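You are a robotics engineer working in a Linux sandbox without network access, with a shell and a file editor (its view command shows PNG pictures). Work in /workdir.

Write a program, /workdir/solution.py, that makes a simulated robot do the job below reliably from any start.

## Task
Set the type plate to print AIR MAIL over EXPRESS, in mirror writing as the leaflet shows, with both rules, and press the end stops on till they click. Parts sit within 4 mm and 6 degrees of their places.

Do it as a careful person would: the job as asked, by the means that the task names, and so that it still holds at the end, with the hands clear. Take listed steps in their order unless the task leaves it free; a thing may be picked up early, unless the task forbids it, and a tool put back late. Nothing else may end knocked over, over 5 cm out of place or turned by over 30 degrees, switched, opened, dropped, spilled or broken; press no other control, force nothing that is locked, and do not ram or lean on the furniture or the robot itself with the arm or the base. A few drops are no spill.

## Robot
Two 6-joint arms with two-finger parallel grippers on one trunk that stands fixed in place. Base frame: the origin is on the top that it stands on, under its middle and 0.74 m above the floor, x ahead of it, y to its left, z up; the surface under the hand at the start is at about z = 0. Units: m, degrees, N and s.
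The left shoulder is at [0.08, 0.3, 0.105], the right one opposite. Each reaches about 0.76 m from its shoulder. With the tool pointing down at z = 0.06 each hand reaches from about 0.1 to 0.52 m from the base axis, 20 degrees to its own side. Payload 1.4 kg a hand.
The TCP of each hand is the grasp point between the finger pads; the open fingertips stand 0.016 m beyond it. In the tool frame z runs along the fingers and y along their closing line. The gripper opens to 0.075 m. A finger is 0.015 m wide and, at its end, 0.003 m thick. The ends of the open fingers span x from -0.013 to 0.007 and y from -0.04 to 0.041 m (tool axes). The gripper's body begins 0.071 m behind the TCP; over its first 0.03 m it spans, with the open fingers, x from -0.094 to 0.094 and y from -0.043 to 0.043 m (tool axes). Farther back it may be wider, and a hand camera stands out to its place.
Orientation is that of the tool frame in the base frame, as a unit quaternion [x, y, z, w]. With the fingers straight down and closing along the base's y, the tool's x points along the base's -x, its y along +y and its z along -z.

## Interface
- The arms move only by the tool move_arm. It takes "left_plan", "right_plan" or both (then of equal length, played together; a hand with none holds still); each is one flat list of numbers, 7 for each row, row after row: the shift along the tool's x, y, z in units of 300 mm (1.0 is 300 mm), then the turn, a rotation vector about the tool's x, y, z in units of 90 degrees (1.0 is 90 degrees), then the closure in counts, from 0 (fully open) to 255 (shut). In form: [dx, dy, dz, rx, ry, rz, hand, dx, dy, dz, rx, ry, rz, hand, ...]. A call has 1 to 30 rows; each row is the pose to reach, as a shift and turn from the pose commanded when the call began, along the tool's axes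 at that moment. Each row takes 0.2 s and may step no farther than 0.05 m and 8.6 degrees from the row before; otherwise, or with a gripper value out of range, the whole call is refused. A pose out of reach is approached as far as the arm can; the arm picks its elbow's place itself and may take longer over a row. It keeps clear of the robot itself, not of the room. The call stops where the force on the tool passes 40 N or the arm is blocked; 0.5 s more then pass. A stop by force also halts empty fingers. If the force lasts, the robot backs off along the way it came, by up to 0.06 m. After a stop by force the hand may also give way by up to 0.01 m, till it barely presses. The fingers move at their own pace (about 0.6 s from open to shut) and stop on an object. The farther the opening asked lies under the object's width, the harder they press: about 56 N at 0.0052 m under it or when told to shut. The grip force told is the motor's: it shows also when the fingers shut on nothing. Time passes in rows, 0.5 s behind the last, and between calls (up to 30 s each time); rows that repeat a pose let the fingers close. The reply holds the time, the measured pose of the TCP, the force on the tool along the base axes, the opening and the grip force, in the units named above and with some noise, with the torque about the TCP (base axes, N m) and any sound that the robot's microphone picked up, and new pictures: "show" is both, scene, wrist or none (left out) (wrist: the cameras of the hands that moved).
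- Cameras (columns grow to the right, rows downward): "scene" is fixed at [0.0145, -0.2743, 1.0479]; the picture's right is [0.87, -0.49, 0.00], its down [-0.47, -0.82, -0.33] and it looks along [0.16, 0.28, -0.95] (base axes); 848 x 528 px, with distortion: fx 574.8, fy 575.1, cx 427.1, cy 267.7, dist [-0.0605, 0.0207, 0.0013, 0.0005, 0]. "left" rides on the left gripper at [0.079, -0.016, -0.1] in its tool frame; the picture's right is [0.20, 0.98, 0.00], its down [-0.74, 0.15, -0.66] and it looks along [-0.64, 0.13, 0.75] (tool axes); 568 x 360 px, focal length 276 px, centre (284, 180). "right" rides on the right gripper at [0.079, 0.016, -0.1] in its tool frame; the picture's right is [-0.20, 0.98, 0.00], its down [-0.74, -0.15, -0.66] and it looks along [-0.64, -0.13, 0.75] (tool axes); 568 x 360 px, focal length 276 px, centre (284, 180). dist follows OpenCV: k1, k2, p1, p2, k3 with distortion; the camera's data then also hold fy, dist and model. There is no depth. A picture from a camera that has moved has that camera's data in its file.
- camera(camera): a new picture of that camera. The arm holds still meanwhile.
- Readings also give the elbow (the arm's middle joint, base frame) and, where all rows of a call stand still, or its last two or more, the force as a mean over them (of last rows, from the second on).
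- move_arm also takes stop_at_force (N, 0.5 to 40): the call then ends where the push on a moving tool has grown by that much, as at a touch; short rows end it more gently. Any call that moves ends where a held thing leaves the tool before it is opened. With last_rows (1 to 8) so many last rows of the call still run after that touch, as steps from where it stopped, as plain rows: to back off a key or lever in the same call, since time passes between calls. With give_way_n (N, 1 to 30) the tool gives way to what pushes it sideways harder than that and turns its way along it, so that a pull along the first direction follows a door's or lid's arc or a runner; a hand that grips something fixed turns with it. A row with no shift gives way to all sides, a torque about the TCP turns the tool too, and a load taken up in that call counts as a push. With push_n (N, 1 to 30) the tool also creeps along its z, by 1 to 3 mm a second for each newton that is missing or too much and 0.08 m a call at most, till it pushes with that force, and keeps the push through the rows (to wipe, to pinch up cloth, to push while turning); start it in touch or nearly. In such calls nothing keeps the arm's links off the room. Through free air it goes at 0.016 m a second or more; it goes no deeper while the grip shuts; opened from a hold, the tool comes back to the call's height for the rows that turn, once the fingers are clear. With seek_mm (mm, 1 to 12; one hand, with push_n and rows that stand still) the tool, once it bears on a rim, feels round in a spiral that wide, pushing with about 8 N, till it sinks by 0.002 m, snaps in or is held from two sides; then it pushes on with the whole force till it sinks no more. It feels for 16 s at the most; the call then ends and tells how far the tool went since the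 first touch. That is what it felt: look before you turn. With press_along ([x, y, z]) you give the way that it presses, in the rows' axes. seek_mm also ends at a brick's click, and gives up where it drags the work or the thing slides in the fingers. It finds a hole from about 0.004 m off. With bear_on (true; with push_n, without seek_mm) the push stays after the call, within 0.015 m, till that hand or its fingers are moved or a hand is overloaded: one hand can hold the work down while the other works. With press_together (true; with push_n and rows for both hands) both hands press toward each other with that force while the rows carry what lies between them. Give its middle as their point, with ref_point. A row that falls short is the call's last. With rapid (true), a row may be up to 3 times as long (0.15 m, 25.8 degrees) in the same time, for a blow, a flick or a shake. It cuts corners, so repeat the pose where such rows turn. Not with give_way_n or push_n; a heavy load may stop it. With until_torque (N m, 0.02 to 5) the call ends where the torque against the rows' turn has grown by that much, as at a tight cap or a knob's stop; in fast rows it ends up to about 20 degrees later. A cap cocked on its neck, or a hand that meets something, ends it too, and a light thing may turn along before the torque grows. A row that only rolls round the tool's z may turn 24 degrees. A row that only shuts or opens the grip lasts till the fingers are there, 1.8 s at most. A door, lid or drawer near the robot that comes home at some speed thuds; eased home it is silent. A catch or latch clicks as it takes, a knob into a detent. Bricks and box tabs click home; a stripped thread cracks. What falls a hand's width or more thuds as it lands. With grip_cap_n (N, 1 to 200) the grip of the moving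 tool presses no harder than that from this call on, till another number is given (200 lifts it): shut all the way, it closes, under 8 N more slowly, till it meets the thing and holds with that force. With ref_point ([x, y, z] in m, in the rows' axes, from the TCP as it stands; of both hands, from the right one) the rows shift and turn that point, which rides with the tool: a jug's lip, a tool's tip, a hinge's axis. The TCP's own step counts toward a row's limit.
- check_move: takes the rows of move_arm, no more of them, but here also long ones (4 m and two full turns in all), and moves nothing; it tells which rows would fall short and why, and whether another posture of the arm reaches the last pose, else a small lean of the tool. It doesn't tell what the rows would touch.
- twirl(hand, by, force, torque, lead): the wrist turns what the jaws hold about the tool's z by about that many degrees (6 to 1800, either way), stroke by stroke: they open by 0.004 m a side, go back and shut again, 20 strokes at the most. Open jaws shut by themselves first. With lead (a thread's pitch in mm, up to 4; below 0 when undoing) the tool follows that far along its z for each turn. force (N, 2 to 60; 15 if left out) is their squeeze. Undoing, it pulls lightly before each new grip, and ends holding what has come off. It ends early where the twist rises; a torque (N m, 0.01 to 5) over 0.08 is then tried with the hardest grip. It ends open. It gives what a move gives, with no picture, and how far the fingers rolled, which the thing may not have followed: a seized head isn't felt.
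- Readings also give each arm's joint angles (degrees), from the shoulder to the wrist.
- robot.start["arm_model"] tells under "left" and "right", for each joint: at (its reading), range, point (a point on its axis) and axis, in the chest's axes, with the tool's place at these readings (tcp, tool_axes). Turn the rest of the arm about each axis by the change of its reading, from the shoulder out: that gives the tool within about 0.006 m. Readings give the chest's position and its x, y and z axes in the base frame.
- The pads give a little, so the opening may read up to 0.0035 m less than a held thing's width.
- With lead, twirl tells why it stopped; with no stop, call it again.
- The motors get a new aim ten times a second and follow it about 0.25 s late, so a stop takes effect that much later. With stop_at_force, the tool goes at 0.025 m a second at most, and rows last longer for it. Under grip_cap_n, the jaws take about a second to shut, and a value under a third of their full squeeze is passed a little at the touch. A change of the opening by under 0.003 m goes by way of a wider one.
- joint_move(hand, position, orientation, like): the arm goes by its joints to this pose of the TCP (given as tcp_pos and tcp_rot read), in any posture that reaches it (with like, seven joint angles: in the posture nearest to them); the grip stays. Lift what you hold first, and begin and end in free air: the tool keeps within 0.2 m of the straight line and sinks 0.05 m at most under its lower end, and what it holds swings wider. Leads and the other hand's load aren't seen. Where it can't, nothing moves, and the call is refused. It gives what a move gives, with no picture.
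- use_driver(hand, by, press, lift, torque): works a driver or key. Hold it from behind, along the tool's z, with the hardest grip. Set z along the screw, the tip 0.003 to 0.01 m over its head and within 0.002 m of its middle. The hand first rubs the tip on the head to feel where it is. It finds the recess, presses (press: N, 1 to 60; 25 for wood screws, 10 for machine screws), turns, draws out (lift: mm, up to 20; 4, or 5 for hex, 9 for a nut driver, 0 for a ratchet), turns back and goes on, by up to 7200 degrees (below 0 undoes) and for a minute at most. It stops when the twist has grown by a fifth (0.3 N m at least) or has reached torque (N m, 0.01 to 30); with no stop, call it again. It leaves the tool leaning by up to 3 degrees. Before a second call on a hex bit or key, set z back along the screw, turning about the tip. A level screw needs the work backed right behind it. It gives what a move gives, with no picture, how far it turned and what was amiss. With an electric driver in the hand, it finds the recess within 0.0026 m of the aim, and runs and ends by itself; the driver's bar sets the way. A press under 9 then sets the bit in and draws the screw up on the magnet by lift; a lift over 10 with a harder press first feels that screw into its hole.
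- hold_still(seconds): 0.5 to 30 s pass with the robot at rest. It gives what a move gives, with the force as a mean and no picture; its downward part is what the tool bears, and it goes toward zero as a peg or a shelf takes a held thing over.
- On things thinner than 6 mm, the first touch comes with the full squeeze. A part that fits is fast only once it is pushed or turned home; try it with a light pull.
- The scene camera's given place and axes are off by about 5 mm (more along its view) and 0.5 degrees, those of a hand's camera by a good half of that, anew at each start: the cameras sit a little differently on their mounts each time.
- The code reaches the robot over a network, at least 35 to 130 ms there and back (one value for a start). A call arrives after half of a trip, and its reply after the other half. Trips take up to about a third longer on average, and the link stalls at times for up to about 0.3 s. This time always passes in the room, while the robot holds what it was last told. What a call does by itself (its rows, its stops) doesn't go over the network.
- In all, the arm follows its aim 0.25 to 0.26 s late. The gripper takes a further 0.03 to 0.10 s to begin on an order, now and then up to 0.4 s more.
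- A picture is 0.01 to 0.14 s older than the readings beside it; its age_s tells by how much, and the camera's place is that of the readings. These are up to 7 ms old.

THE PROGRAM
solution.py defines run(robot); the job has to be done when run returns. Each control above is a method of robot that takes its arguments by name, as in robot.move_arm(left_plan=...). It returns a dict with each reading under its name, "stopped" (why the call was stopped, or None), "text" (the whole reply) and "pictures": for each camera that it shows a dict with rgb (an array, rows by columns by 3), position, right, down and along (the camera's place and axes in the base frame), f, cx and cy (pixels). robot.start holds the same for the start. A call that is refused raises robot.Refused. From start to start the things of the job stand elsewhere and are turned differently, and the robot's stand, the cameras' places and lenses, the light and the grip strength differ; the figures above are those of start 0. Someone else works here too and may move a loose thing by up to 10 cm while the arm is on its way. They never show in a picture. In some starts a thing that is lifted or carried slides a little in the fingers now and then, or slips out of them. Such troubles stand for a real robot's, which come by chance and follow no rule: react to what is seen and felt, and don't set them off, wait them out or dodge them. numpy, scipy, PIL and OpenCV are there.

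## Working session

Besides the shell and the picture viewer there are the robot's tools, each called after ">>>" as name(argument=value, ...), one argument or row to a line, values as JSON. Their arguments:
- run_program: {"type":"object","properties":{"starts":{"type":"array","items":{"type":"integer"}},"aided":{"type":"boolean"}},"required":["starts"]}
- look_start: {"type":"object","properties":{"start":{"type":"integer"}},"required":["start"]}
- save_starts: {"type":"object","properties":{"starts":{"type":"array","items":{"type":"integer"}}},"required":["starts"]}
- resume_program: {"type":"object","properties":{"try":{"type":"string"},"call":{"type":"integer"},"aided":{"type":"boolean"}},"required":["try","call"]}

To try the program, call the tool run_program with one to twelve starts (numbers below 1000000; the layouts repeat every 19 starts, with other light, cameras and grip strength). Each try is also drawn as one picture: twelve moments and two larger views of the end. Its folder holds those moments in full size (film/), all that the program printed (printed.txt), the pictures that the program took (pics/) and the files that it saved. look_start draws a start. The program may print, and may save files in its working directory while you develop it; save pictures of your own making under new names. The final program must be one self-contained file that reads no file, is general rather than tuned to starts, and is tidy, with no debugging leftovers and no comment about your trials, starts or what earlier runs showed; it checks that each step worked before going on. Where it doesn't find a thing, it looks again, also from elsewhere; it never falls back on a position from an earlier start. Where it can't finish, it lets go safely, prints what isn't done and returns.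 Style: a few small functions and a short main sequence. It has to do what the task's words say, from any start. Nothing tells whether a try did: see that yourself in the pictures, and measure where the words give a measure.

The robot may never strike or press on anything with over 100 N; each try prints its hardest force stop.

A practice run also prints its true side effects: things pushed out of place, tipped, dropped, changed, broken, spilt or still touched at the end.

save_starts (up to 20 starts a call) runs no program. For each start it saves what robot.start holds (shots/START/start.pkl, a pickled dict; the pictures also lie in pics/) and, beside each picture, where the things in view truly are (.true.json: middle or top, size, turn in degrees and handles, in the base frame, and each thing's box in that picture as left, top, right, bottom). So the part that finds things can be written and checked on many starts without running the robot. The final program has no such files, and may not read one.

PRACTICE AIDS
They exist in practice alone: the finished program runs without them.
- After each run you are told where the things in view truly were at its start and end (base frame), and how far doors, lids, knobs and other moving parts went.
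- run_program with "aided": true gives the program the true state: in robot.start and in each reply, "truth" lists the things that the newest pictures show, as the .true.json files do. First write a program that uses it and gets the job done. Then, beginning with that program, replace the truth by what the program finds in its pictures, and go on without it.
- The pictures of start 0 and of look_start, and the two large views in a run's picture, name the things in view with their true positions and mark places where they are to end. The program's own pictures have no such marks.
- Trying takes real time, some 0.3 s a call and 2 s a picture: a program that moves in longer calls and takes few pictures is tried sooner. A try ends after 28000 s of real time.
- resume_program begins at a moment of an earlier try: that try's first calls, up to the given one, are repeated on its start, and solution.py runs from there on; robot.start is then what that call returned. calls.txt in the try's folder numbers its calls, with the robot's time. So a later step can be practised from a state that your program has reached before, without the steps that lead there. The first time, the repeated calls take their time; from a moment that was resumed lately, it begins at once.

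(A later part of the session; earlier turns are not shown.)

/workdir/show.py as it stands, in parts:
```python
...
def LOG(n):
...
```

```bash
cd /workdir && cat src/h_bench.py src/i_plan.py
```

```text
# ---------------------------------------------------------------- the map of the table

AREA_CENTRE, AREA_HALF, CELL = np.array([0.3, 0.0]), 0.8, 5 * MM
AREA_SHAPE = (round(2 * AREA_HALF / CELL) + 1,) * 2


def map_value(grid, points):
    cells = np.clip(np.round((points[..., :2] - AREA_CENTRE + AREA_HALF) / CELL).astype(int), 0, AREA_SHAPE[0] - 1)
    return grid[cells[..., 1], cells[..., 0]]


def box_distance(points, frame, hull):
    local = apply(inv(frame), points)
    return np.linalg.norm(np.maximum(np.maximum(local - hull.max(0), hull.min(0) - local), 0), axis=-1)


def is_bare(view, part):
    """Whether the picture shows the table where this part should be."""
    pixels = view.project(apply(part.frame, part.shape.corners * [0.6, 0.6, 0.4] + UP * 6 * MM))
    pixels = np.linspace(pixels, pixels[::-1], 7)
    colours, clear = sample(view.rgb, pixels), sample(view.clear, pixels) > 0.99
    green = colours @ NOT_GREEN < -0.22 * (colours @ BRIGHT)
    return clear.mean() > 0.5 and green[clear].mean() > 0.8


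class Bench:
    """What is known of the table: the plate, the parts set in it, the loose parts, free ground and tall things."""

    def __init__(self):
        self.plate, self.way_round, self.placed, self.parts = None, 0, [], []
        self.known, self.green, self.white = np.zeros((3,) + AREA_SHAPE, bool)
        self.free_room = self.tall_room = None

    def note_plate(self, view):
        """Find the plate in the fixed camera's view; once the hands have seen it, only a clear shift near by counts."""
        centre, half = (self.plate[:3, 3], 0.26) if self.way_round else (AREA_CENTRE, 0.55)
        rough, score = find_plate(view, centre, half)
        if score < 1.5:
            return
        frame = self.fit_outline(view, nearest_half_turn(rough, self.plate) if self.way_round else rough, ON_TABLE)
        if not self.way_round or np.linalg.norm(frame[:3, 3] - centre) > 9 * MM or abs(wrap(yaw_of(frame) - yaw_of(self.plate))) > 3 * DEG:
            self.plate = frame

    def fit_outline(self, view, rough, leeway):
        return fit_edges(view.without(self.placed_hulls(rough)), plate_outline, rough, leeway, (16, 10, 6, 3)).frame

    def fit_plate(self, view, guess, leeway):
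        """Fit the plate by those of its edges that its parts leave in sight, and by the nearer letters."""
        eye = apply(inv(guess), view.camera[:3, 3])
        rows = plate_edges(eye)
        rows = [rows[sample(view.without(self.placed_hulls(guess), 3).clear, view.project(apply(guess, rows[:, :3]))) > 0.99]]
        for part in self.placed:
            if part.kind in GLYPHS and unit(eye - part.place - UP * RELIEF)[2] > 0.5:
                ink = part.shape.edges(eye - part.place)
                rows.append(ink[(ink[:, 9:] == RED).all(1)][::3] + np.r_[part.place, np.zeros(9)])
        return fit_edges(view, lambda _: np.vstack(rows), guess, leeway, (7, 5, 3, 2))

    def note_ground(self, view):
        """Map the bare table, and the white boards and walls that stand round it."""
        plan = Plan(view, AREA_CENTRE, AREA_HALF, CELL, 0.0)
        self.known |= plan.clear
        self.green[plan.clear] = plan.green[plan.clear]
        self.white[plan.clear] = (~plan.green & ~plan.warm & (plan.bright > 150))[plan.clear]
        white = self.white.copy()
        if self.plate is not None:
            cells = np.argwhere(white)
            points = np.column_stack([plan.origin + cells[:, ::-1] * CELL, np.zeros(len(cells))])
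            white[tuple(cells[box_distance(points, self.plate, PLATE_HULL) < 25 * MM].T)] = False
        white = white[tuple(ndimage.distance_transform_edt(~self.known, return_distances=False, return_indices=True))]
        white = cv2.morphologyEx(np.uint8(white), cv2.MORPH_CLOSE, np.ones((9, 9)))
        tall = cv2.morphologyEx(white, cv2.MORPH_OPEN, np.ones((9, 9))) > 0
        self.tall_room = (ndimage.distance_transform_edt(~tall) - ndimage.distance_transform_edt(tall)) * CELL
        self.free_room = ndimage.distance_transform_edt(ndimage.median_filter(self.green, 3)) * CELL

    def note_parts(self, view, centre, half):
        """Bring the loose parts round this point up to date; returns those that were seen."""
        if self.plate is not None:
            view = view.without([apply(self.plate, PLATE_HULL)] + self.placed_hulls(self.plate), 0)
        seen = []
        for found in find_parts(view, centre, half):
            part = next((part for part in self.parts if part.matches(found)), found)
            if part is found:
                self.parts.append(found)
            else:
                part.merge(found)
            seen.append(part)
        rules = [part for part in self.parts if part.kind == "rule"]
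        self.parts = [part for part in self.parts if (part in seen or not is_bare(view, part)) and (
            part in rules or all(box_distance(part.place, rule.frame, rule.shape.hull) > 8 * MM for rule in rules))]
        return [part for part in seen if part in self.parts]

    def forget(self, part):
        self.parts = [other for other in self.parts if other is not part]

    def placed_hulls(self, plate):
        return [apply(plate @ part.frame, part.shape.hull) for part in self.placed]

    def room(self, points, but=None):
        """Distance from these points to all that lies on the table."""
        boxes = [(part.frame, part.shape.hull) for part in self.parts if part is not but] + [(self.plate, PLATE_HULL)]
        boxes += [(self.plate @ part.frame, part.shape.hull) for part in self.placed]
        return np.min([box_distance(points, frame, hull) for frame, hull in boxes], 0)

    def free_frames(self, kind):
        """Poses on the bare table, twelve yaws for each spot, and the room that a part would have in them."""
        spots = np.mgrid[0.12:0.66:0.045, -0.54:0.55:0.045].reshape(2, -1).T
        spots = spots[map_value(self.free_room, spots) > 30 * MM]
        frames = np.array([[flat_pose(*spot, yaw) for yaw in YAWS[::6]] for spot in spots]).reshape(-1, 12, 4, 4)
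        foot = box(*SHAPES[kind].half, 0, 0)[:4]
        points = apply(frames, np.linspace(foot, np.roll(foot, 1, 0), 5).reshape(-1, 3))
        room = np.minimum(map_value(self.free_room, points), self.room(points)).min(-1)
        keep = room.max(1) > 18 * MM
        return frames[keep], room[keep]
# ---------------------------------------------------------------- choosing grips and paths

HOVER, TIP_HEIGHT, FINGER_GAP = 50 * MM, 11 * MM, 8 * MM
REGRIP_COST, TOO_COSTLY = 1.0, 40.0
PAD = np.array([[7, 0, -20], [7, 0, 16], [-5.5, 0, 16], [-37.4, 0, -20]]) * MM
# Points of the hand in the tool frame, their radius, and how far they keep from an upright post of the robot.
HAND_POINTS = np.array([[0, 0, 0], [-30, 0, -40], [85, 0, -112], [-40, 0, -85]]) * MM
HAND_RADII = np.array([28, 45, 35, 58]) * MM
POST_DISTANCES = np.array([95, 95, 88, 120]) * MM
BOARD_SLOPE = 0.2


@dataclass(eq=False)
class Grip:
    """The tool's pose in the frame of a part, the width held, and whether the part can be set in the plate so."""
    tool: np.ndarray
    width: float
    cost: float
    sets: bool


@dataclass
class Move:
    """A pick; the part then goes to a spot on the table for a new grip or, with no spot, into the plate."""
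    cost: float
    arm: Arm
    part: Part
    frame: np.ndarray
    grip: Grip
    spot: np.ndarray


def pad_pose(lean):
    """Tool pose at which the pads lie over the middle of a part, their tips above the rim of a channel."""
    tool = tool_pose((0, 0, 0), 0, lean)
    outline = apply(tool, np.linspace(PAD[:-1], PAD[1:], 40).reshape(-1, 3))
    height = TIP_HEIGHT - outline[:, 2].min()
    touching = outline[outline[:, 2] + height <= BODY, 0]
    return shift(-(touching.min() + touching.max()) / 2, 0, height) @ tool


@lru_cache(maxsize=None)
def grips_for(kind):
    """A rule is held off its middle so that the camera sees one end; a block, a little away from its neighbour."""
    grips = []
    for quarter in range(0, 4, 1 if kind in BLOCK_KINDS else 2):
        for lean in (-30, -15, 0, 15, 25, 35, 45):
            tool = flat_pose(0, 0, quarter * np.pi / 2) @ shift(-30 * MM * (kind == "rule")) @ pad_pose(lean * DEG)
            tool = shift(-3 * MM * (kind in BLOCK_KINDS and quarter % 2 == 0)) @ tool
            sets = quarter % 2 == 0 and (15 if kind in BLOCK_KINDS else 0) <= lean <= 35
            grips.append(Grip(tool, 2 * SHAPES[kind].half[1 - quarter % 2], 0.3 * ((lean - 12) / 30) ** 2, sets))
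    return grips


def squeeze(room, comfort):
    """A cost that is nought with comfortable room, one with none, and grows fast beyond."""
    return np.clip(1 - room / comfort, 0, None) ** 3


def board_room(bench, side, tools, joints):
    """Distance of the hand and the wrist's motor from the boards, which lean backward."""
    swing, pitch = joints[..., 0], joints[..., 1:4].sum(-1)
    outward = np.stack([np.cos(swing) * np.sin(pitch), np.sin(swing) * np.sin(pitch), np.cos(pitch)], -1)
    motor = apply(tools, -(TOOL_OFFSET @ TOOL_AXES)[None]) + 0.06 * outward[..., None, :]
    points = np.concatenate([apply(tools, HAND_POINTS), motor], -2)
    return (map_value(bench.tall_room, points) + BOARD_SLOPE * points[..., 2] - np.append(HAND_RADII, 0.04)).min(-1)


def pose_cost(arm, bench, tools):
    """How near a stack of tool poses comes to the joints' limits, the robot itself and the boards."""
    joints = arm.calibration.joints(tools)
    cost = np.where(joint_room(joints) < 1.5 * DEG, 1e3, 3 * squeeze(joint_room(joints), 16 * DEG))
    points = apply(tools, HAND_POINTS)[..., :2]
    for post, more in ((arm_root(arm.side), 0), (np.zeros(3), 0), (arm_root(-arm.side), 30 * MM)):
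        cost += 4 * squeeze((np.linalg.norm(points - post[:2], axis=-1) - POST_DISTANCES - more).min(-1), 20 * MM)
    return cost + 3 * squeeze(board_room(bench, arm.side, tools, joints), 30 * MM)


def grip_cost(arm, bench, frames, grip, but=None, in_plate=False):
    """Cost of holding a part so, in each of a stack of poses, and of lifting it from there."""
    tools = frames @ grip.tool
    cost = grip.cost + np.maximum(pose_cost(arm, bench, tools), pose_cost(arm, bench, raised(tools, HOVER)))
    camera = apply(tools, np.array([[75, 0, -100]]) * MM)
    cost += 3 * squeeze(np.minimum(bench.room(camera, but), camera[..., 2])[..., 0] - 22 * MM, 12 * MM)
    if in_plate:
        return cost
    across = grip.width / 2 + FINGER_GAP + 3 * MM
    fingers = np.array([[x, sign * across, z] for x, z in ((0, 12 * MM), (-15 * MM, 0)) for sign in (1, -1)])
    return cost + 3 * squeeze(bench.room(apply(tools, fingers), but).min(-1) - 7 * MM, 8 * MM)


def plan_move(bench, arms, parts, slot):
    """The first move on the cheapest way of one of these like parts to its slot, with up to two regrips."""
    kind = parts[0].kind
    ways = [(arm, grip) for arm in arms for grip in grips_for(kind)]
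    goal = (bench.plate @ slot)[None]
    setting = np.array([grip_cost(arm, bench, goal, grip, in_plate=True)[0] if grip.sets else np.inf for arm, grip in ways])
    picking = [np.array([grip_cost(arm, bench, part.alike(), grip, part) + 2 * part.failures.count((arm, grip))
                         for arm, grip in ways]) for part in parts]
    staging, spots = np.full(len(ways), np.inf), [None] * len(ways)
    if min((costs.min(1) + setting).min() for costs in picking) > setting.min() + REGRIP_COST:
        staging, spots = staging_costs(bench, ways, kind, setting)
    moves = []
    for part, costs in zip(parts, picking):
        regrip = staging + REGRIP_COST * (1 + part.regrips)
        total = costs + np.minimum(setting, regrip)[:, None]
        way, alike = np.unravel_index(total.argmin(), total.shape)
        spot = spots[way] if regrip[way] < setting[way] else None
        moves.append(Move(total.min(), ways[way][0], part, part.alike()[alike], ways[way][1], spot))
    return min(moves, key=lambda move: move.cost)


def lying_cost(bench, frames, room):
    return 2 * squeeze(room - 15 * MM, 25 * MM) + 0.3 * np.linalg.norm(frames[..., :2, 3] - bench.plate[:2, 3], axis=-1)


def staging_costs(bench, ways, kind, setting):
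    """For each way to hold a part: the cost of going on by way of a spot on the table, and the best spot."""
    frames, room = bench.free_frames(kind)
    if not len(frames):
        return np.full(len(ways), np.inf), [None] * len(ways)
    holding = np.array([grip_cost(arm, bench, frames, grip) for arm, grip in ways])
    lying = lying_cost(bench, frames, room)
    onward = setting
    for _ in range(2):
        value = (holding + onward[:, None, None]).min(0)
        value = np.min([np.roll(value, 12 * k // SHAPES[kind].turns, 1) for k in range(SHAPES[kind].turns)], 0)
        via = (holding + lying + value).reshape(len(ways), -1)
        onward = np.minimum(setting, via.min(1) + REGRIP_COST)
    return via.min(1), frames.reshape(-1, 4, 4)[via.argmin(1)]


def polar(side, tool):
    """A tool pose as swing, radius, height, heading against the swing, and tilt."""
    out = tool[:3, 3] - arm_root(side)
    swing, heading = np.arctan2(out[1], out[0]), yaw_of(tool @ np.diag([-1.0, 1, -1, 1]))
    tilt = turn_vector(turn(-UP * heading) @ tool[:3, :3] @ np.diag([-1.0, 1, -1]))
    return np.array([swing, np.hypot(*out[:2]), tool[2, 3], wrap(heading - swing), *tilt])


def from_polar(side, numbers):
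    swing, radius, height, heading = numbers[:4]
    place = arm_root(side) * [1, 1, 0] + [radius * np.cos(swing), radius * np.sin(swing), height]
    return pose(turn(UP * (swing + heading)) @ turn(numbers[4:]) @ np.diag([-1.0, 1, -1]), place)


def plan_path(arm, bench, goal):
    """Poses round the arm's axis to the goal, bowed in or out as far as it takes to keep clear."""
    first, last = polar(arm.side, arm.tool), polar(arm.side, goal)
    count = int(max(np.linalg.norm(goal[:3, 3] - arm.tool[:3, 3]) / 0.05, abs(last[3] - first[3]) / (20 * DEG))) + 1
    shares = np.arange(1, count + 1)[:, None] / count
    bow = np.sqrt(np.sin(np.pi * shares).clip(0)) * np.eye(7)[1]
    depths = np.array([0, -0.03, 0.03, -0.06, 0.06, -0.1, -0.15])
    paths = np.array([[from_polar(arm.side, numbers) for numbers in first + shares * (last - first) + depth * bow]
                      for depth in depths])
    return paths[np.argmin(pose_cost(arm, bench, paths).mean(1) + 3 * np.abs(depths))]


def plan_look(arm, bench, point, height, aside=0.0):
    """Cost and pose for a steep look at a point, turned aside from the arm's direction by about that much."""
    swing = polar(arm.side, shift(*point))[0]
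    options = np.array(list(itertools.product(np.radians(range(-105, 106, 15)), np.radians([-20, 0, 15, 30, 45]),
                                              (0, 0.04, 0.08, 0.13, 0.18))))
    tools = np.array([tool_pose(point, swing + heading, lean) for heading, lean, _ in options])
    tools[:, :2, 3] -= options[:, 2:] * np.column_stack([np.cos(swing + options[:, 0]), np.sin(swing + options[:, 0])])
    tools[:, 2, 3] = height
    cost = pose_cost(arm, bench, tools) + np.abs(options - [aside, 0, 0]) @ [0.4, 0.6, 6]
    return cost.min(), tools[cost.argmin()]


def tucked_pose(side, swing):
    return from_polar(side, [swing, 0.225, 0.14, 0, 0, -25 * DEG, 0])


def parking_swing(arm, bench, widest=75 * DEG):
    """How far the tucked arm can swing outward before it nears a board or wall."""
    swings = arm.side * np.arange(0, widest + DEG, 5 * DEG)
    tools = np.array([tucked_pose(arm.side, swing) for swing in swings])
    room = board_room(bench, arm.side, tools, inverse(arm.side, tools))
    return swings[max(0, np.cumprod(room > 50 * MM).sum() - 1)]
```

```bash
cd /workdir && cat src/j_hand.py
```

```text
# ---------------------------------------------------------------- looking, picking and setting

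TRAVEL_HEIGHT = 75 * MM
IN_SIGHT = np.array([0.005] * 3 + [0.04] * 3)
NUDGES = np.array([[0, 0], [0, 0], [0, 0.7], [0, -0.7], [0, 0], [-1, 0], [1, 0], [-1, 1], [1, -1], [-1, -1], [1, 1]]) * MM
EXACT = np.array([0.3 * MM] * 3 + [0.1 * DEG] * 3)


class Setback(Exception):
    """A step has not worked; the job goes on from a fresh look."""


def between_pads(seen, planned):
    """Pose of a part in the tool frame once the pads have centred and squared it."""
    change = untwist(seen @ inv(planned))
    frame = pose(turn(change[3:] * [0, 1, 0]) @ planned[:3, :3], seen[:3, 3])
    frame[1, 3] = planned[1, 3]
    return frame


class Setter(Arm):
    """An arm that looks at, picks, carries and sets parts."""

    def __init__(self, robot, name, bench):
        super().__init__(robot, name)
        self.bench = bench
        self.parked = self.calibrated = False
        self.held = self.hold = self.grasp = self.width = self.plate = None

    def check(self, fine, trouble):
        if not fine:
            raise Setback(trouble)

    def lift(self):
        if self.tool[2, 3] < TRAVEL_HEIGHT - 10 * MM:
            self.rise(TRAVEL_HEIGHT + 5 * MM - self.tool[2, 3], step=10 * MM)
        if self.adrift:
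            self.anchor()

    def travel(self, goal, look=True):
        self.parked = False
        self.lift()
        self.check(self.move(*plan_path(self, self.bench, goal), rest=2 * look, look=look), "the way is blocked")

    def tuck(self, swing):
        """Draw the hand in toward the arm's axis and swing it there."""
        now = polar(self.side, self.tool)[0]
        self.travel(tucked_pose(self.side, np.clip(now * self.side, -50 * DEG, np.pi) * self.side), look=False)
        self.travel(tucked_pose(self.side, swing), look=False)

    def park(self):
        if not self.parked:
            self.tuck(parking_swing(self, self.bench))
            self.parked = True

    def look_at(self, point, height, aside=0.0):
        """Take a steep look at a point, if that is within reach."""
        cost, tool = plan_look(self, self.bench, point, height, aside)
        if cost < 3:
            self.travel(tool)
        return cost < 3

    def take_plate(self, fit):
        """Correct the arm's calibration, or else the map, by a fit of the plate, and keep the plate as this hand sees it."""
        trace("plate", self, fit.hits, fit.share, fit.least_share, untwist(inv(self.bench.plate) @ fit.frame))
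        if fit.hits < 16 or fit.share < 0.5 or fit.least_share < 0.3:
            self.calibrated = False
            raise Setback("the plate is not where it was")
        seen = inv(self.tool) @ fit.frame
        self.calibration.learn(self.joints, fit, self.bench.plate, EXACT)
        self.plate = self.tool @ seen
        self.bench.plate = levelled(self.plate)

    def see_plate(self):
        view = self.view().without([apply(self.tool @ self.hold, self.held.shape.hull)] if self.held else [])
        self.take_plate(self.bench.fit_plate(view, self.bench.plate, IN_SIGHT / [1, 1, 1, 2, 2, 2]))

    def search_plate(self):
        """Find the plate anywhere near its place on the map; while it is empty, weigh which way round it lies."""
        view, bench = self.view(), self.bench
        rough = nearest_half_turn(find_plate(view, bench.plate[:3, 3], 0.25)[0], bench.plate)
        outline = bench.fit_outline(view, rough, 3 * IN_SIGHT)
        guesses = [outline, rough, bench.plate] if bench.placed else [outline, outline @ HALF_TURN]
        fits = [bench.fit_plate(view, guess, 3 * IN_SIGHT) for guess in guesses]
        trace("way round", self, [fit.hits for fit in fits])
        if bench.placed:
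            fits.sort(key=lambda fit: -fit.hits)
        else:
            bench.way_round += fits[0].hits - fits[1].hits
        if bench.way_round < 0:
            bench.plate, bench.way_round, fits = bench.plate @ HALF_TURN, -bench.way_round, fits[::-1]
        self.take_plate(fits[0])

    def calibrate(self):
        """Learn the arm's errors from three looks at the plate."""
        for height, aside in ((0.11, 0), (0.09, 35 * DEG), (0.08, -35 * DEG)):
            if self.look_at(self.bench.plate[:3, 3], height, aside):
                self.search_plate()
        self.calibrated = True

    def see_parts(self, point, half=0.13):
        """Bring the map up to date from the present picture; returns the parts seen."""
        seen = self.bench.note_parts(self.view(), point, half)
        for part in seen:
            part.seen_close |= unit(self.view().camera[:3, 3] - part.place)[2] > 0.6
        return seen

    def see_part(self, part, reaches):
        """Refine the pose of a part on the table, and learn from it how the hand stands to the table."""
        fit = fit_edges(self.view(), part.shape.edges, part.frame, IN_SIGHT, reaches)
        trace("part", self, part, fit.hits, fit.share, untwist(inv(part.frame) @ fit.frame))
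        if fit.share < 0.55:
            return False
        seen = inv(self.tool) @ fit.frame
        self.calibration.learn(self.joints, fit, levelled(fit.frame), [0.01, 0.01, (1 if part.kind in BLOCK_KINDS else 5) * MM, DEG, DEG, 0.1])
        frame = fit_edges(self.view(), part.shape.edges, levelled(self.tool @ seen), ON_TABLE, (4, 3, 2)).frame
        part.frame = flat_pose(*frame[:2, 3], yaw_of(part.frame if part.kind == "stop" else frame))
        return True

    def view_of(self, frame, plate):
        """The present view without the set parts that stand before this pose."""
        view = self.view()
        eye = view.camera[:2, 3]
        nearest = np.linalg.norm(frame[:2, 3] - eye) - 8 * MM
        return view.without([hull for hull in self.bench.placed_hulls(plate) if np.linalg.norm(hull.mean(0)[:2] - eye) < nearest])

    def see_held(self, widely=False):
        """Follow the part in the fingers, at the distance from the camera that it had at the grip; whether it has stayed."""
        self.check(self.read("opening") > self.width - 5 * MM, "the part has slipped out")
        frame, grasp = self.tool @ self.hold, self.tool @ self.grasp
        view = self.view_of(frame, self.bench.plate)
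        sight, closing = unit(apply(inv(frame), view.camera[:3, 3]) - UP * BODY), self.hold[1, :3]
        across = np.cross(sight, closing)
        leeway = np.diag(np.r_[0, 0, 0, 0.005 + 0.005 * np.abs(closing)] ** 2)
        leeway[:3, :3] = sum(np.outer(way, way) for way in (3 * MM * across, 0.3 * MM * sight, 0.7 * MM * closing))
        fits = [fit_edges(view, self.held.shape.edges, grasp, leeway, (5, 3, 2), frame @ shift(*across * slide * MM))
                for slide in ((0, -3, 3, -6, 6, -9, 9) if widely else (0,))]
        fit = max(fits, key=lambda fit: fit.hits if fit is not fits[0] else 1.3 * fit.hits + 3)
        self.hold = inv(self.tool) @ fit.frame
        trace("held", self, [fit.hits for fit in fits], fit.share, untwist(inv(self.grasp) @ self.hold))
        return np.linalg.norm((self.hold - self.grasp)[:3, 3]) < 4 * MM and (fit.share > 0.25 or not widely)

    def approach(self, move):
        """Hover over a part and make sure that it is the one expected, lying as expected."""
        part, kind, part.frame = move.part, move.part.kind, move.frame
        self.open_to(FULL_OPENING)
        self.travel(raised(part.frame @ move.grip.tool, HOVER))
        self.see_parts(part.place)
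        self.check(part in self.bench.parts and part.kind == kind, "the part is not the one expected")
        if not self.see_part(part, (10, 6, 4, 2)):
            self.bench.forget(part)
            raise Setback("the part is not where it was")
        change = untwist(inv(move.frame) @ part.frame)
        self.check(np.linalg.norm(change[:2]) < 20 * MM and abs(change[5]) < 12 * DEG, "the part lies otherwise")

    def pick(self, move):
        part, grip = move.part, move.grip
        part.failures.append((self, grip))
        self.approach(move)
        self.open_to(grip.width + 2 * FINGER_GAP)
        for height in (17 * MM, 0, 0, 0, 0):
            target = raised(part.frame @ grip.tool, height)
            self.check(self.move(target, step=10 * MM, rest=2, look=True), "the way down is blocked")
            self.check(self.see_part(part, (8, 4, 3, 2)), "the part has moved")
            if (np.abs(self.tool - part.frame @ grip.tool)[:3, 3] < 2.5 * MM).all():
                break
        else:
            raise Setback("the hand does not get to the part")
        self.hold = self.grasp = between_pads(inv(self.tool) @ part.frame, inv(grip.tool))
        trace("grasp", self, untwist(grip.tool @ self.grasp))
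        self.grip(0)
        trace("grip", self, 1000 * (self.read("opening") - grip.width))
        if not -3.5 * MM < self.read("opening") - grip.width < 2 * MM:
            self.grip(grip.width + 2 * FINGER_GAP)
            raise Setback("the grip has missed")
        self.held, self.width = part, grip.width
        self.bench.forget(part)
        part.failures.pop()
        self.rise(HOVER, step=15 * MM, rest=1, look=True)
        self.see_held(widely=True)

    def let_go(self):
        """Open a little, so as to touch no neighbour, and draw back."""
        self.grip(self.width + 9 * MM)
        part, self.held = self.held, None
        self.rise(22 * MM, step=11 * MM)
        self.open_to(FULL_OPENING)
        self.rise(8 * MM, rest=3, look=True)
        return part

    def put_down(self, spot):
        self.travel(raised(spot @ inv(self.hold), HOVER))
        self.see_held(widely=True)
        self.move(raised(spot @ inv(self.hold), 8 * MM))
        self.move(raised(spot @ inv(self.hold), -3 * MM), step=4 * MM)
        self.held.put_at(levelled(self.tool @ self.hold))
        self.held.regrips += 1
        self.bench.parts.append(self.held)
        self.let_go()

    def lay_aside(self):
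        """Put what the hand still holds down on a free spot."""
        if self.read("opening") > self.width - 5 * MM:
            frames, room = self.bench.free_frames(self.held.kind)
            cost = grip_cost(self, self.bench, frames, Grip(inv(self.hold), self.width, 0, False))
            self.put_down(frames.reshape(-1, 4, 4)[(cost + lying_cost(self.bench, frames, room)).argmin()])
        self.held = None

    def miss(self, target):
        """How far the held part is seen to be from a pose on the plate."""
        high = target[2, 3] > PLATE_FLOOR + RELIEF
        if high or self.held.kind != "stop":
            self.check(self.see_held(widely=high), "the part has slid in the fingers")
        self.see_plate()
        return untwist(inv(self.plate @ target) @ self.tool @ self.hold)

    def bring(self, target, step=10 * MM):
        self.move(self.plate @ target @ inv(self.hold), step=step, rest=2, look=True)
        return self.miss(target)

    def aim(self, target, tolerance):
        """Bring the held part to a pose over the plate by sight; False if it rests on something."""
        for _ in range(6):
            miss = self.bring(target)
            trace("aim", self, miss)
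            if (np.abs(miss) < tolerance).all() or miss[2] > 5 * MM:
                break
        return miss[2] < 5 * MM

    def sink(self, entry):
        """Lower the held block or rule into its channel; whether it is down."""
        length = self.held.shape.half[0]
        along = 0.8 * MM if self.held.kind == "rule" else 2 * MM
        height = (12.5 if self.held.kind == "rule" else 11) * MM
        if not self.aim(raised(entry, height), [along, 0.8 * MM, 2 * MM, 0.03, 0.03, min(0.025, 0.6 * MM / length)]):
            return False
        self.rise(-height - 7 * MM, step=2 * MM, look=True)
        miss = self.miss(entry)
        trace("sunk", self, miss, self.read("wrist_force"))
        return miss[2] + abs(miss[4]) * length < 4 * MM

    def close_up(self, slot):
        """Slide the held block along its channel till it lies against its neighbour."""
        self.rise(6 * MM, look=True)
        for _ in range(5):
            miss = self.miss(slot)
            trace("slide", self, miss, self.read("wrist_force"))
            if miss[0] > -1.0 * MM:
                return
            self.send([shift(*self.plate[:3, 0] * (2 * MM - miss[0])) @ self.command], step=2 * MM, rest=1, look=True)

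    def press_on(self, slot):
        """Lower the held end stop over its pin and press it home; whether it clicked."""
        if not self.aim(raised(slot, 17 * MM), [1.2 * MM, 1.2 * MM, 2.5 * MM, 0.03, 0.03, 1]):
            return False
        above_tip = self.bring(raised(slot, 5 * MM), 2 * MM)[2] + 5 * MM - PIN_HEIGHT
        trace("stop down", self, self.miss(slot), self.read("wrist_force"))
        if above_tip > -3 * MM:
            self.correct_range(above_tip if above_tip < 4 * MM else 0)
            return False
        for force in (22, 32):
            self.send([], rest=5, push_n=force, seek_mm=2, press_along=(self.tool[:3, :3].T @ -UP).tolist(), look=True)
            trace("stop pressed", self, "snap" in self.reply["text"], self.miss(slot), self.read("wrist_force"))
            if "snap" in self.reply["text"]:
                return True
        return False

    def correct_range(self, too_high):
        """A touch has shown the held part to be lower than it seems: it lies farther along the line of sight."""
        sight = self.hold[:3, 3] - self.mount[:3, 3]
        farther = shift(*sight * too_high / -(self.tool[2, :3] @ sight))
        self.hold, self.grasp = farther @ self.hold, farther @ self.grasp

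    def entry(self, slot):
        """Where the held part goes down: a block leaves a gap to its neighbour."""
        if self.held.kind not in BLOCK_KINDS:
            return slot
        line = [part.place[0] - PITCH for part in self.bench.placed if abs(part.place[1] - slot[1, 3]) < 10 * MM]
        return shift(min(line + [slot[0, 3]]) - 5 * MM, *slot[1:3, 3])

    def set_in(self, slot):
        entry = self.entry(slot)
        self.travel(raised(self.bench.plate @ entry @ inv(self.hold), HOVER - 5 * MM))
        self.miss(raised(entry, HOVER))
        seat = self.press_on if self.held.kind == "stop" else self.sink
        for nudge in NUDGES[:None if self.held.kind == "stop" else 5]:
            self.aim(raised(entry, 27 * MM), [2 * MM, 2 * MM, 3 * MM, 1, 1, 1])
            if seat(entry @ shift(*nudge)):
                break
            self.rise(20 * MM, step=8 * MM)
        else:
            raise Setback("the part does not go in")
        if self.held.kind in BLOCK_KINDS:
            self.close_up(slot)
        self.held.frame = slot
        self.bench.placed.append(self.let_go())
```

```bash
cd /workdir && cat src/k_job.py; cat build.py; cat tracer.py; cat show.py; cat sm.py; cat tr.sh
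```

```text
# ---------------------------------------------------------------- the job

def setting_order():
    """Each part with its pose on the plate, in the leaflet's order: the lines from the right, rules, end stops."""
    steps = []
    for line, (_, wall, middle, _) in zip((["A", "I", "R", "blank", "M", "A", "I", "L"], "EXPRESS"), CHANNELS):
        steps += [(kind, shift(wall - (k + 0.5) * PITCH, middle, PLATE_FLOOR)) for k, kind in enumerate(line)]
    steps += [("rule", shift(0, middle, PLATE_FLOOR)) for middle in CHANNELS[2:, 2]]
    return steps + [("stop", shift(*pin, PLATE_FLOOR)) for pin in PINS]


class Job:
    def __init__(self, robot):
        self.robot, self.bench = robot, Bench()
        self.arms = [Setter(robot, name, self.bench) for name in SIDES]
        self.survey(robot.start["pictures"]["scene"])

    def survey(self, picture=None):
        """Bring the map up to date from the fixed camera."""
        picture = picture or self.robot.camera(camera="scene")["pictures"]["scene"]
        arms = [body for arm in self.arms for body in arm_bodies(arm.side, arm.joints)]
        view = View(picture, camera_pose(picture), white_balance(picture)).without(arms)
        self.bench.note_plate(view)
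        self.bench.note_ground(view)
        self.bench.note_parts(view, AREA_CENTRE, 0.65)
        trace("survey", self.bench)

    def prepare(self):
        """Move the arms out of the fixed camera's view, map the table and calibrate the arms."""
        for arm in self.arms:
            arm.lift()
            arm.move(tucked_pose(arm.side, arm.joints[0]))
        self.survey()
        self.stand_back()
        if self.bench.plate is None:
            raise Setback("the plate is not in sight")
        for arm in sorted(self.arms, key=lambda arm: np.linalg.norm(arm_root(arm.side) - self.bench.plate[:3, 3])):
            self.use(arm)
        return True

    def stand_back(self):
        """Empty the hands, park the arms and take stock."""
        for arm in self.arms:
            arm.lift()
            if arm.held:
                self.survey()
                arm.lay_aside()
        for arm in self.arms:
            arm.park()
        self.survey()
        return True

    def use(self, arm):
        for other in self.arms:
            if other is not arm:
                other.park()
        if not arm.calibrated:
            arm.calibrate()
        return arm

    def loose(self, kind):
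        return [part for part in self.bench.parts if part.kind == kind]

    def search(self, kind):
        """Look for a part of this kind with the fixed camera, then with the hands."""
        self.stand_back()
        doubtful = [part for part in self.bench.parts if kind in BLOCK_KINDS and part.kind in BLOCK_KINDS and not part.seen_close]
        doubtful.sort(key=lambda part: -part.evidence[BLOCK_KINDS.index(kind)].max() / part.evidence.max())
        grid = np.mgrid[0.14:0.7:0.13, -0.52:0.53:0.13, 0:1].reshape(3, -1).T
        grid = sorted(grid[map_value(self.bench.tall_room, grid) > 0], key=lambda point: np.linalg.norm(point - self.bench.plate[:3, 3]))
        for point in [part.place for part in doubtful[:4]] + grid:
            if self.loose(kind):
                return
            arm = min(self.arms, key=lambda arm: plan_look(arm, self.bench, point, 0.09)[0])
            if self.use(arm).look_at(point, 0.09):
                arm.see_parts(point, 0.2)

    def place(self, kind, slot):
        """Bring a part of this kind into its slot, or a regrip nearer to it; whether it is in."""
        if not self.loose(kind):
            self.search(kind)
        if not self.loose(kind):
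            raise Setback(f"no {kind} is found")
        move = plan_move(self.bench, self.arms, self.loose(kind), slot)
        trace("move", move)
        if move.cost > TOO_COSTLY:
            raise Setback(f"the {kind} is out of reach")
        arm = self.use(move.arm)
        arm.pick(move)
        if move.spot is None:
            arm.set_in(slot)
        else:
            arm.put_down(move.spot)
        return move.spot is None

    def persist(self, step, *arguments):
        """Repeat a step till it is done, standing back after each setback; False if that leads nowhere."""
        troubled = False
        for _ in range(10):
            try:
                if troubled:
                    troubled = not self.stand_back()
                if step(*arguments):
                    return True
            except (Setback, self.robot.Refused) as trouble:
                print(f"Setback: {trouble}.")
                trace("setback", trouble)
                troubled = True
        return False


def run(robot):
    job = Job(robot)
    steps = setting_order()[len(job.bench.placed):]
    if job.persist(job.prepare):
        while steps and job.persist(job.place, *steps[0]):
            steps.pop(0)
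    job.persist(job.stand_back)
    print("Not set: " + ", ".join(kind for kind, _ in steps) if steps else "The plate is set.")
import dev,sys,re,glob,base64
code=dev.load(); args=sys.argv[1:]
if 'final' in args:
    code=open('/workdir/header.txt').read()+re.sub(r'(?m)^ *trace\(.*\n','',code)
else:
    tail='''
_run,_place=run,Job.place
def run(robot): _run(_Count(robot))
def _p(self,kind,*a): _save(self,kind); return _place(self,kind,*a)
Job.place=_p
'''
    if args and args[0]=='resume':
        f=glob.glob(f'/workdir/runs/{args[1]}*/state_{int(args[2]):04d}*')[0]; args=args[3:]
        tail+=f"_STATE={base64.b64encode(open(f,'rb').read())!r}\ndef _init(self,robot): self.__dict__.update(_load(_STATE,robot).__dict__)\nJob.__init__=_init\nJob.prepare=lambda self:True\n"
    code=open('/workdir/tracer.py').read()+code+tail+'\n'.join(args)+'\n'
open('/workdir/solution.py','w').write(code); compile(code,'s','exec'); print(len(code.split('\n')),'lines')
import os as _os; _os.environ['OMP_NUM_THREADS']='1'
import pickle as _pk, time as _tm, numpy as _np
_np.set_printoptions(precision=1,suppress=True,linewidth=200)
_U=_np.r_[[1000]*3,[57.296]*3]; _log=open('log.pkl','wb'); _txt=open('trace.txt','w'); _n=[0]
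def _f(x):
    if isinstance(x,_np.ndarray) and x.shape==(6,): return str(x*_U)
    if isinstance(x,_np.ndarray) and x.shape==(4,4): return f'({x[0,3]:.3f},{x[1,3]:.3f},{_np.degrees(yaw_of(x)):.0f})'
    if isinstance(x,float): return f'{x:.2f}'
    c=type(x).__name__
    if c=='Setter': return x.name[0].upper()+f" t={x.reply['time_s']:.1f}"
    if c=='Part': return x.kind+_f(x.frame)
    if c=='Bench': return f"plate {_f(x.plate)} "+' '.join(_f(p) for p in sorted(x.parts,key=lambda p:p.kind))
    if c=='Move': return f"{x.part.kind} cost {x.cost:.2f} {x.arm.name} {_f(x.frame)} lean {_np.degrees(_np.arccos(-x.grip.tool[2,2]))*_np.sign(x.grip.tool[2,0]*-1+1e-9):.0f} w {x.grip.width*1000:.0f} spot {_f(x.spot)}"
    return str(x)
def trace(tag,*a):
    print(_n[0],tag,*[_f(x) for x in a],file=_txt,flush=True)
    e=dict(tag=tag,n=_n[0]); _n[0]+=1
    if a and type(a[0]).__name__=='Setter':
        s=a[0]; e.update(h=s.name,pic={k:v for k,v in s.picture.items() if k!='rgb'} if s.picture else None,tool=s.tool,mount=s.mount,gains=s.gains,plate=s.bench.plate,opening=s.read('opening'),set=[(p.kind,p.frame) for p in s.bench.placed],joints=s.joints,cal=s.calibration.state)
        if s.held: e.update(H=s.hold,kind=s.held.kind,grasp=s.grasp)
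        for x in a:
            if type(x).__name__=='Part': e.update(frame=x.frame,kind=x.kind)
    if a and type(a[0]).__name__=='Bench': e.update(tall=_np.int16(a[0].tall_room*1000),free=_np.int16(a[0].free_room*1000),plate=a[0].plate,parts=[(p.kind,p.frame) for p in a[0].parts])
    _pk.dump(e,_log); _log.flush()
import io as _io; _say=open('texts.txt','w')
class _Count:
    def __init__(s,r): s._r=r; s.start=r.start; s.Refused=r.Refused; s.n=0
    def __getattr__(s,k):
        f=getattr(s._r,k)
        def g(**a):
            s.n+=1; r=f(**a)
            print(s.n,f'#{_n[0]}',k,' | '.join(l for l in r['text'].split('\n') if not l.startswith(('left_','right_','chest'))),file=_say,flush=True); return r
        return g
class _P(_pk.Pickler):
    def persistent_id(s,o):
        if isinstance(o,_Count): return 'robot'
        if isinstance(o,type) and o.__module__==__name__: return o.__name__
        if isinstance(o,_np.ndarray) and o.dtype==_np.uint8 and o.ndim==3: return 'None'
def _save(job,tag):
    import zlib; b=_io.BytesIO(); _P(b).dump(job); open(f'state_{job.robot.n:04d}_{tag}.z','wb').write(zlib.compress(b.getvalue()))
def _load(text,robot):
    import zlib,base64
    class U(_pk.Unpickler):
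        def persistent_load(s,k): return robot if k=='robot' else None if k=='None' else globals()[k]
    job=U(_io.BytesIO(zlib.decompress(base64.b64decode(text)))).load()
    for a in job.arms: a.picture=None
    return job
from u import *
import cv2
_B=dev.module('z')
from built import *
import built
built.trace=lambda *a:None
U=np.r_[[1/MM]*3,[1/DEG]*3]
def rdir(n): return glob.glob(f'/workdir/runs/{n}*')[0]
def LOG(n):
    d=rdir(n); f=open(d+'/log.pkl','rb'); L=[]
    while True:
        try: L.append(pickle.load(f))
        except Exception: break
    if isinstance(L[0],list): return L[0]
    idx={}
    for j in sorted(glob.glob(d+'/pics/*.json')):
        if 'true' in j: continue
        m=json.load(open(j))
        if 'position' in m: idx[tuple(np.round(list(m['position'])+list(m['right'])+[m.get('age_s',0)],4))]=j[:-5]+'.png'
    for e in L:
        if e.get('pic'): p=e['pic']; e['file']=idx.get(tuple(np.round(list(p['position'])+list(p['right'])+[p.get('age_s',0)],4)))
    return L
def pic(e):
    if 'rgb' in e['pic']: return e['pic']
    return dict(e['pic'],rgb=cv2.imread(e['file'])[...,::-1])
def vw(e): T=e['tool']; return View(pic(e),T@e['mount'],e['gains']).without([apply(T,b) for b in hand_bodies(e['opening'])],3)
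def draw(v,F,E,im,S,reach=2):
    e,n,t,f=find_edges(v,F,E,reach); p=v.project(apply(F,e[:,:3]))
    for a,b,nn,ff in zip(p,t,n,f): cv2.circle(im,tuple(np.round((a+.5)*S-.5).astype(int).tolist()),2 if S>2 else 1,(0,255,0) if ff and abs((a-b)@nn)<.9 else (255,0,255),-1)
def bench_of(e):
    b=Bench(); b.plate=e['plate']; b.placed=[Part(k,F) for k,F in e['set']]; return b
def platefit(e,v):
    keep=[]; f0=built.fit_edges
    def spy(v,m,*a): keep.append(m(None)); return f0(v,m,*a)
    built.fit_edges=spy; f=bench_of(e).fit_plate(v,e['plate'],IN_SIGHT/[1,1,1,2,2,2]); built.fit_edges=f0
    return f,keep[0]
def ov(e,S=2,crop=None,plate=True,marks=True):
    T=e['tool']; v=vw(e)
    im=cv2.resize(bgr(pic(e)['rgb']*e['gains']*1.2),None,fx=S,fy=S,interpolation=cv2.INTER_CUBIC)
    if marks:
        cs,_=cv2.findContours(np.uint8(cv2.resize(v.clear,None,fx=S,fy=S)<.5),0,1); cv2.drawContours(im,cs,-1,(255,200,0),1)
        F=e['frame'] if 'frame' in e else T@e['H'] if 'H' in e else None
        if F is not None: draw(v,F,SHAPES[e['kind']].edges(apply(inv(F),v.camera[:3,3])),im,S); v=v.without([apply(F,SHAPES[e['kind']].hull)])
        if plate: f,lm=platefit(e,v); draw(v,f.frame,lm,im,S)
    if crop: x0,y0,x1,y1=crop; im=im[int(y0*S):int(y1*S),int(x0*S):int(x1*S)].copy()
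    cv2.putText(im,f"{e.get('n','')} {e['tag']}",(5,15),0,.5,(0,255,255),1); return im
if __name__=='__main__':
    L=LOG(sys.argv[1])
    mont([ov(L[abs(int(i))],float(sys.argv[3]),eval(sys.argv[4]),marks=i[0]!='-') for i in sys.argv[5:]],'v/m.png',int(sys.argv[2]))
import sys,glob,re,collections,numpy as np
for pat in sys.argv[1:]:
  for d in sorted(glob.glob(f'/workdir/runs/{pat}*')):
    try: T=open(d+'/trace.txt').read().split('\n')
    except Exception: continue
    out=[];cur=None
    for l in T:
        w=l.split()
        if len(w)<2: continue
        if w[1]=='move': cur=collections.Counter(); out.append([f"{w[0]}:{w[2]}/{w[5][0]}"+('>' if 'None' not in l else '')+(f"${w[4]}" if float(w[4])>3 else ''),cur,''])
        elif cur is not None:
            cur[w[1] if w[1]!='stop' else w[2]]+=1
            if w[1]=='setback': out[-1][2]+=f" !!{w[0]} {' '.join(w[2:])[:40]}!!"
        elif w[1]=='setback': out.append([f"!!{' '.join(w[2:])[:40]}",collections.Counter(),''])
    print(d.split('/')[-1],' '.join(a+(f"[a{c['aim']}]" if c['aim']>6 else '')+(f"[x{c['sunk']+c['down']}]" if c['sunk']+c['down']>1 else '')+s for a,c,s in out))
#!/bin/bash
# tr.sh RUN regex [from] [to]
grep -E "^[0-9]+ ($2)" runs/$1*/trace.txt | awk -v a=${3:-0} -v b=${4:-99999} '$1>=a && $1<=b' | sed -E 's/ +/ /g; s/\[ /[/g; s/ \]/]/g' | cut -c1-${W:-170}
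```

```bash
cd /workdir && python3 sm.py 029; W=150 ./tr.sh 029_start1 "way|plate|survey" 0 30; cat t38.py; cat u.py; cat dev.py; cat ed.py; ls runs/029_start1 | head -30; ls shots | head -50
```

```text
029_start0 15:A/l 42:I/r 75:R/l 99:blank/r 126:M/l> 134:M/l 161:A/l 188:I/l 212:L/r 242:E/r> 250:E/l 277:X/l 301:P/r 328:R/r 358:E/r> 366:E/r 399:S/r 426:S/r 453:rule/l 472:rule/r 494:stop/l 514:stop/r
029_start1 15:A/r 48:I/r 81:R/l> 89:R/r 125:blank/r 152:M/l> 160:M/r 190:A/l> !!192 the part is not where it was!! 194:A/l> !!196 the part is not where it was!! 198:A/l> !!199 the part is not the one expected!! 201:A/l> !!202 the part is not the one expected!! 204:A/l> !!205 the part is not the one expected!! 207:A/l> !!208 the part is not the one expected!! 210:A/l> !!212 the part is not where it was!! 214:A/l> !!215 the part is not the one expected!! 217:A/l> !!218 the part is not the one expected!! 220:A/l> !!221 the part is not the one expected!!
029_start2 15:A/l 42:I/l 75:R/r 102:blank/r> 110:blank/r 137:M/l 164:A/l> 172:A/l 196:I/r> 204:I/r 231:L/r !!232 the part is not the one expected!! 234:L/l !!237 the way down is blocked!! 239:L/l> !!242 the way down is blocked!! 244:L/l> 252:L/l 276:E/l 306:X/l !!307 the part is not the one expected!! 310:X/r !!312 the way is blocked!! 314:X/r 347:P/r> 355:P/r 382:R/l[a10][x2] 433:E/r 460:S/r 487:S/r 517:rule/l 541:rule/r 568:stop/l 588:stop/r>$3.90 !!590 the part is not where it was!! 593:stop/r> 602:stop/r[x2]
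029_start3 15:A/r 48:I/r 85:R/l 112:blank/r 145:M/l 172:A/l !!180 the part has slid in the fingers!! 184:A/r 211:I/r> 219:I/r 249:L/l> 257:L/l 281:E/r> 289:E/r 322:X/l 349:P/r 376:R/l 406:E/l> 414:E/l 438:S/r 468:S/r 504:rule/r 528:rule/l[a19][x5] !!610 the part does not go in!! 614:rule/l[a13][x5] !!677 the part does not go in!! 681:rule/l 699:stop/r[a8][x2] 736:stop/l
0 survey plate (0.351,-0.031,90) A(0.227,-0.126,-150) A(0.554,-0.011,160) E(0.239,-0.313,0) E(0.459,0.235,-175) I(0.542,-0.115,130) L(0.227,0.111,-75)
1 survey plate (0.351,-0.030,90) A(0.227,-0.126,-150) A(0.554,-0.011,160) E(0.239,-0.313,0) E(0.459,0.235,-175) I(0.541,-0.116,130) L(0.227,0.111,-75)
2 survey plate (0.351,-0.030,90) A(0.227,-0.126,-150) A(0.554,-0.011,160) E(0.239,-0.313,0) E(0.459,0.235,-175) I(0.542,-0.115,130) I(0.175,-0.398,15)
3 way round R t=21.4 [139, 160]
4 plate R t=21.4 160 0.96 0.90 [29.5 5.2 -6.8 -2.7 -1.5 1.8]
5 way round R t=23.7 [129, 114]
6 plate R t=23.7 129 0.96 0.89 [1.8 1. 0.9 -0.4 0.1 -0.2]
7 way round R t=26.6 [187, 138]
8 plate R t=26.6 187 1.00 1.00 [0.4 1.1 0.2 0.3 0.1 -0.2]
9 way round L t=42.1 [122, 116]
10 plate L t=42.1 122 0.71 0.39 [52.2 11.7 -5. 5.2 -0.6 0.]
11 way round L t=44.2 [171, 133]
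12 plate L t=44.2 171 0.99 0.99 [-16.3 -1.9 9.2 -3.5 -1.7 -2.1]
13 way round L t=46.9 [105, 73]
14 plate L t=46.9 105 0.78 0.72 [4.1 3.8 8.4 -2.3 -2. 0.6]
23 plate R t=68.8 89 0.94 0.88 [11.9 -0.2 0.2 -0.3 -0.1 1.2]
25 plate R t=70.4 107 0.93 0.91 [2.2 0.5 0.6 -0.2 0.2 -0.2]
28 plate R t=71.9 112 0.96 0.91 [0.4 -0.1 0. -0. -0. 0.]
from show import *
ims=[]
for run,idx in (('029_start1',(10,14)),):
    L=LOG(run)
    for i in idx:
        e=L[i]; v=vw(e); b=bench_of(e)
        rough=nearest_half_turn(find_plate(v,b.plate[:3,3],.25)[0],b.plate); o=b.fit_outline(v,rough,3*IN_SIGHT); f=b.fit_plate(v,o,3*IN_SIGHT)
        im=cv2.resize(bgr(v.rgb*1.2),None,fx=1.4,fy=1.4)
        for F,c in ((b.plate,(255,0,0)),(rough,(0,0,255)),(o,(0,255,255))): cv2.polylines(im,[np.int32(v.project(apply(F,PLATE_HULL[4:]))*1.4)],True,c)
        draw(v,f.frame,plate_edges(apply(inv(f.frame),v.camera[:3,3])),im,1.4); ims.append(im)
mont(ims,'v/m.png',2)
import os; os.environ['OMP_NUM_THREADS']='1'
import dev,pickle,json,glob,time,sys
from mont import mont
import numpy as np
np.set_printoptions(precision=2,suppress=True,linewidth=190)
STARTS=sorted(int(s) for s in os.listdir('/workdir/shots'))
def start(n): return pickle.load(open(f'/workdir/shots/{n}/start.pkl','rb'))
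def truth(n,cam='scene'): return json.load(open(glob.glob(f'/workdir/shots/{n}/pics/*{cam}*.true.json')[0]))['things']
def kind_of(name):
    w=name.split()
    return w[1].upper() if w[0]=='letter' else 'blank' if w[0]=='blank' else 'plate' if 'plate' in name else 'rule' if 'rule' in name else 'stop' if 'stop' in name else name
def joints(s,h):
    j=np.radians(s[h+'_joint angles'])[[0,1,3,4,5,6]]; sd=1 if h=='left' else -1
    return np.array([-sd*j[0],j[1],j[2]-np.pi/2,j[3],sd*(j[4]-np.pi/2),-sd*j[5]])
def bgr(rgb): return np.uint8(np.clip(rgb,0,255))[...,::-1].copy()
import glob,pickle,json,sys
def load(upto='z'):
    code=''
    for f in sorted(glob.glob('/workdir/src/*.py')):
        if f.split('/')[-1][0]<=upto: code+=open(f).read().rstrip('\n')+'\n\n\n'
    return code.rstrip('\n')+'\n'
def module(upto='z'):
    open('/workdir/built.py','w').write(load(upto))
    sys.path.insert(0,'/workdir')
    import built
    return built
import glob
def sub(f,a,b):
    f=glob.glob(f'/workdir/src/{f}_*.py')[0]; s=open(f).read(); assert s.count(a)==1,(f,a,s.count(a)); open(f,'w').write(s.replace(a,b))
def between(f,a,b,new):
    f=glob.glob(f'/workdir/src/{f}_*.py')[0]; s=open(f).read(); assert s.count(a)==1,(f,a,s.count(a)); i=s.index(a); j=s.index(b,i+1) if b else len(s); open(f,'w').write(s[:i]+new+s[j:])
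calls.txt
film
film.png
log.pkl
pics
printed.txt
solution.py
state_0019_A.z
state_0039_I.z
state_0058_R.z
state_0072_R.z
state_0094_blank.z
state_0110_M.z
state_0124_M.z
state_0143_A.z
state_0151_A.z
state_0156_A.z
state_0161_A.z
state_0166_A.z
state_0171_A.z
state_0176_A.z
state_0181_A.z
state_0186_A.z
state_0191_A.z
texts.txt
trace.txt
0
1
10
1000
11
12
123456
13
14
15
16
17
18
19
2
20
25
3
30
33
35
37
4
5
5003
54
56
6
7
73
77777
8
9
```

```bash
cd /workdir && ls runs | tr '\n' ' '; cat > t40.py <<'E'
from show import *
import time
DS=[]
for d in sorted(glob.glob('runs/0*')):
    r=d.split('/')[-1]
    if not os.path.exists(d+'/log.pkl'): continue
    try: L=LOG(r)
    except Exception as x: continue
    for e in L:
        if isinstance(e,dict) and e.get('tag')=='way round' and e.get('file') and 'set' in e: DS.append((r,e))
print(len(DS)); pickle.dump(DS,open('ds_way.pkl','wb'))
print(sorted(set(r for r,e in DS)))
E
python3 t40.py
```

```text
002_start1 003_start0 004_start0 006_start0 006_start10 006_start5 007_start5 008_start0 009_start0 010_start0 011_start0 012_start6 013_start0 014_start0 015_start0 016_start0 017_start0 018_start0 018_start5 019_start0 019_start5 020_start0 021_start0 022_start0 023_start0 024_start0 025_start0 026_start0 027_start0 028_start0 029_start0 029_start1 029_start2 029_start3 101
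['014_start0', '016_start0', '017_start0', '018_start0', '018_start5', '019_start0', '019_start5', '026_start0', '027_start0', '029_start0', '029_start1', '029_start2', '029_start3']
```

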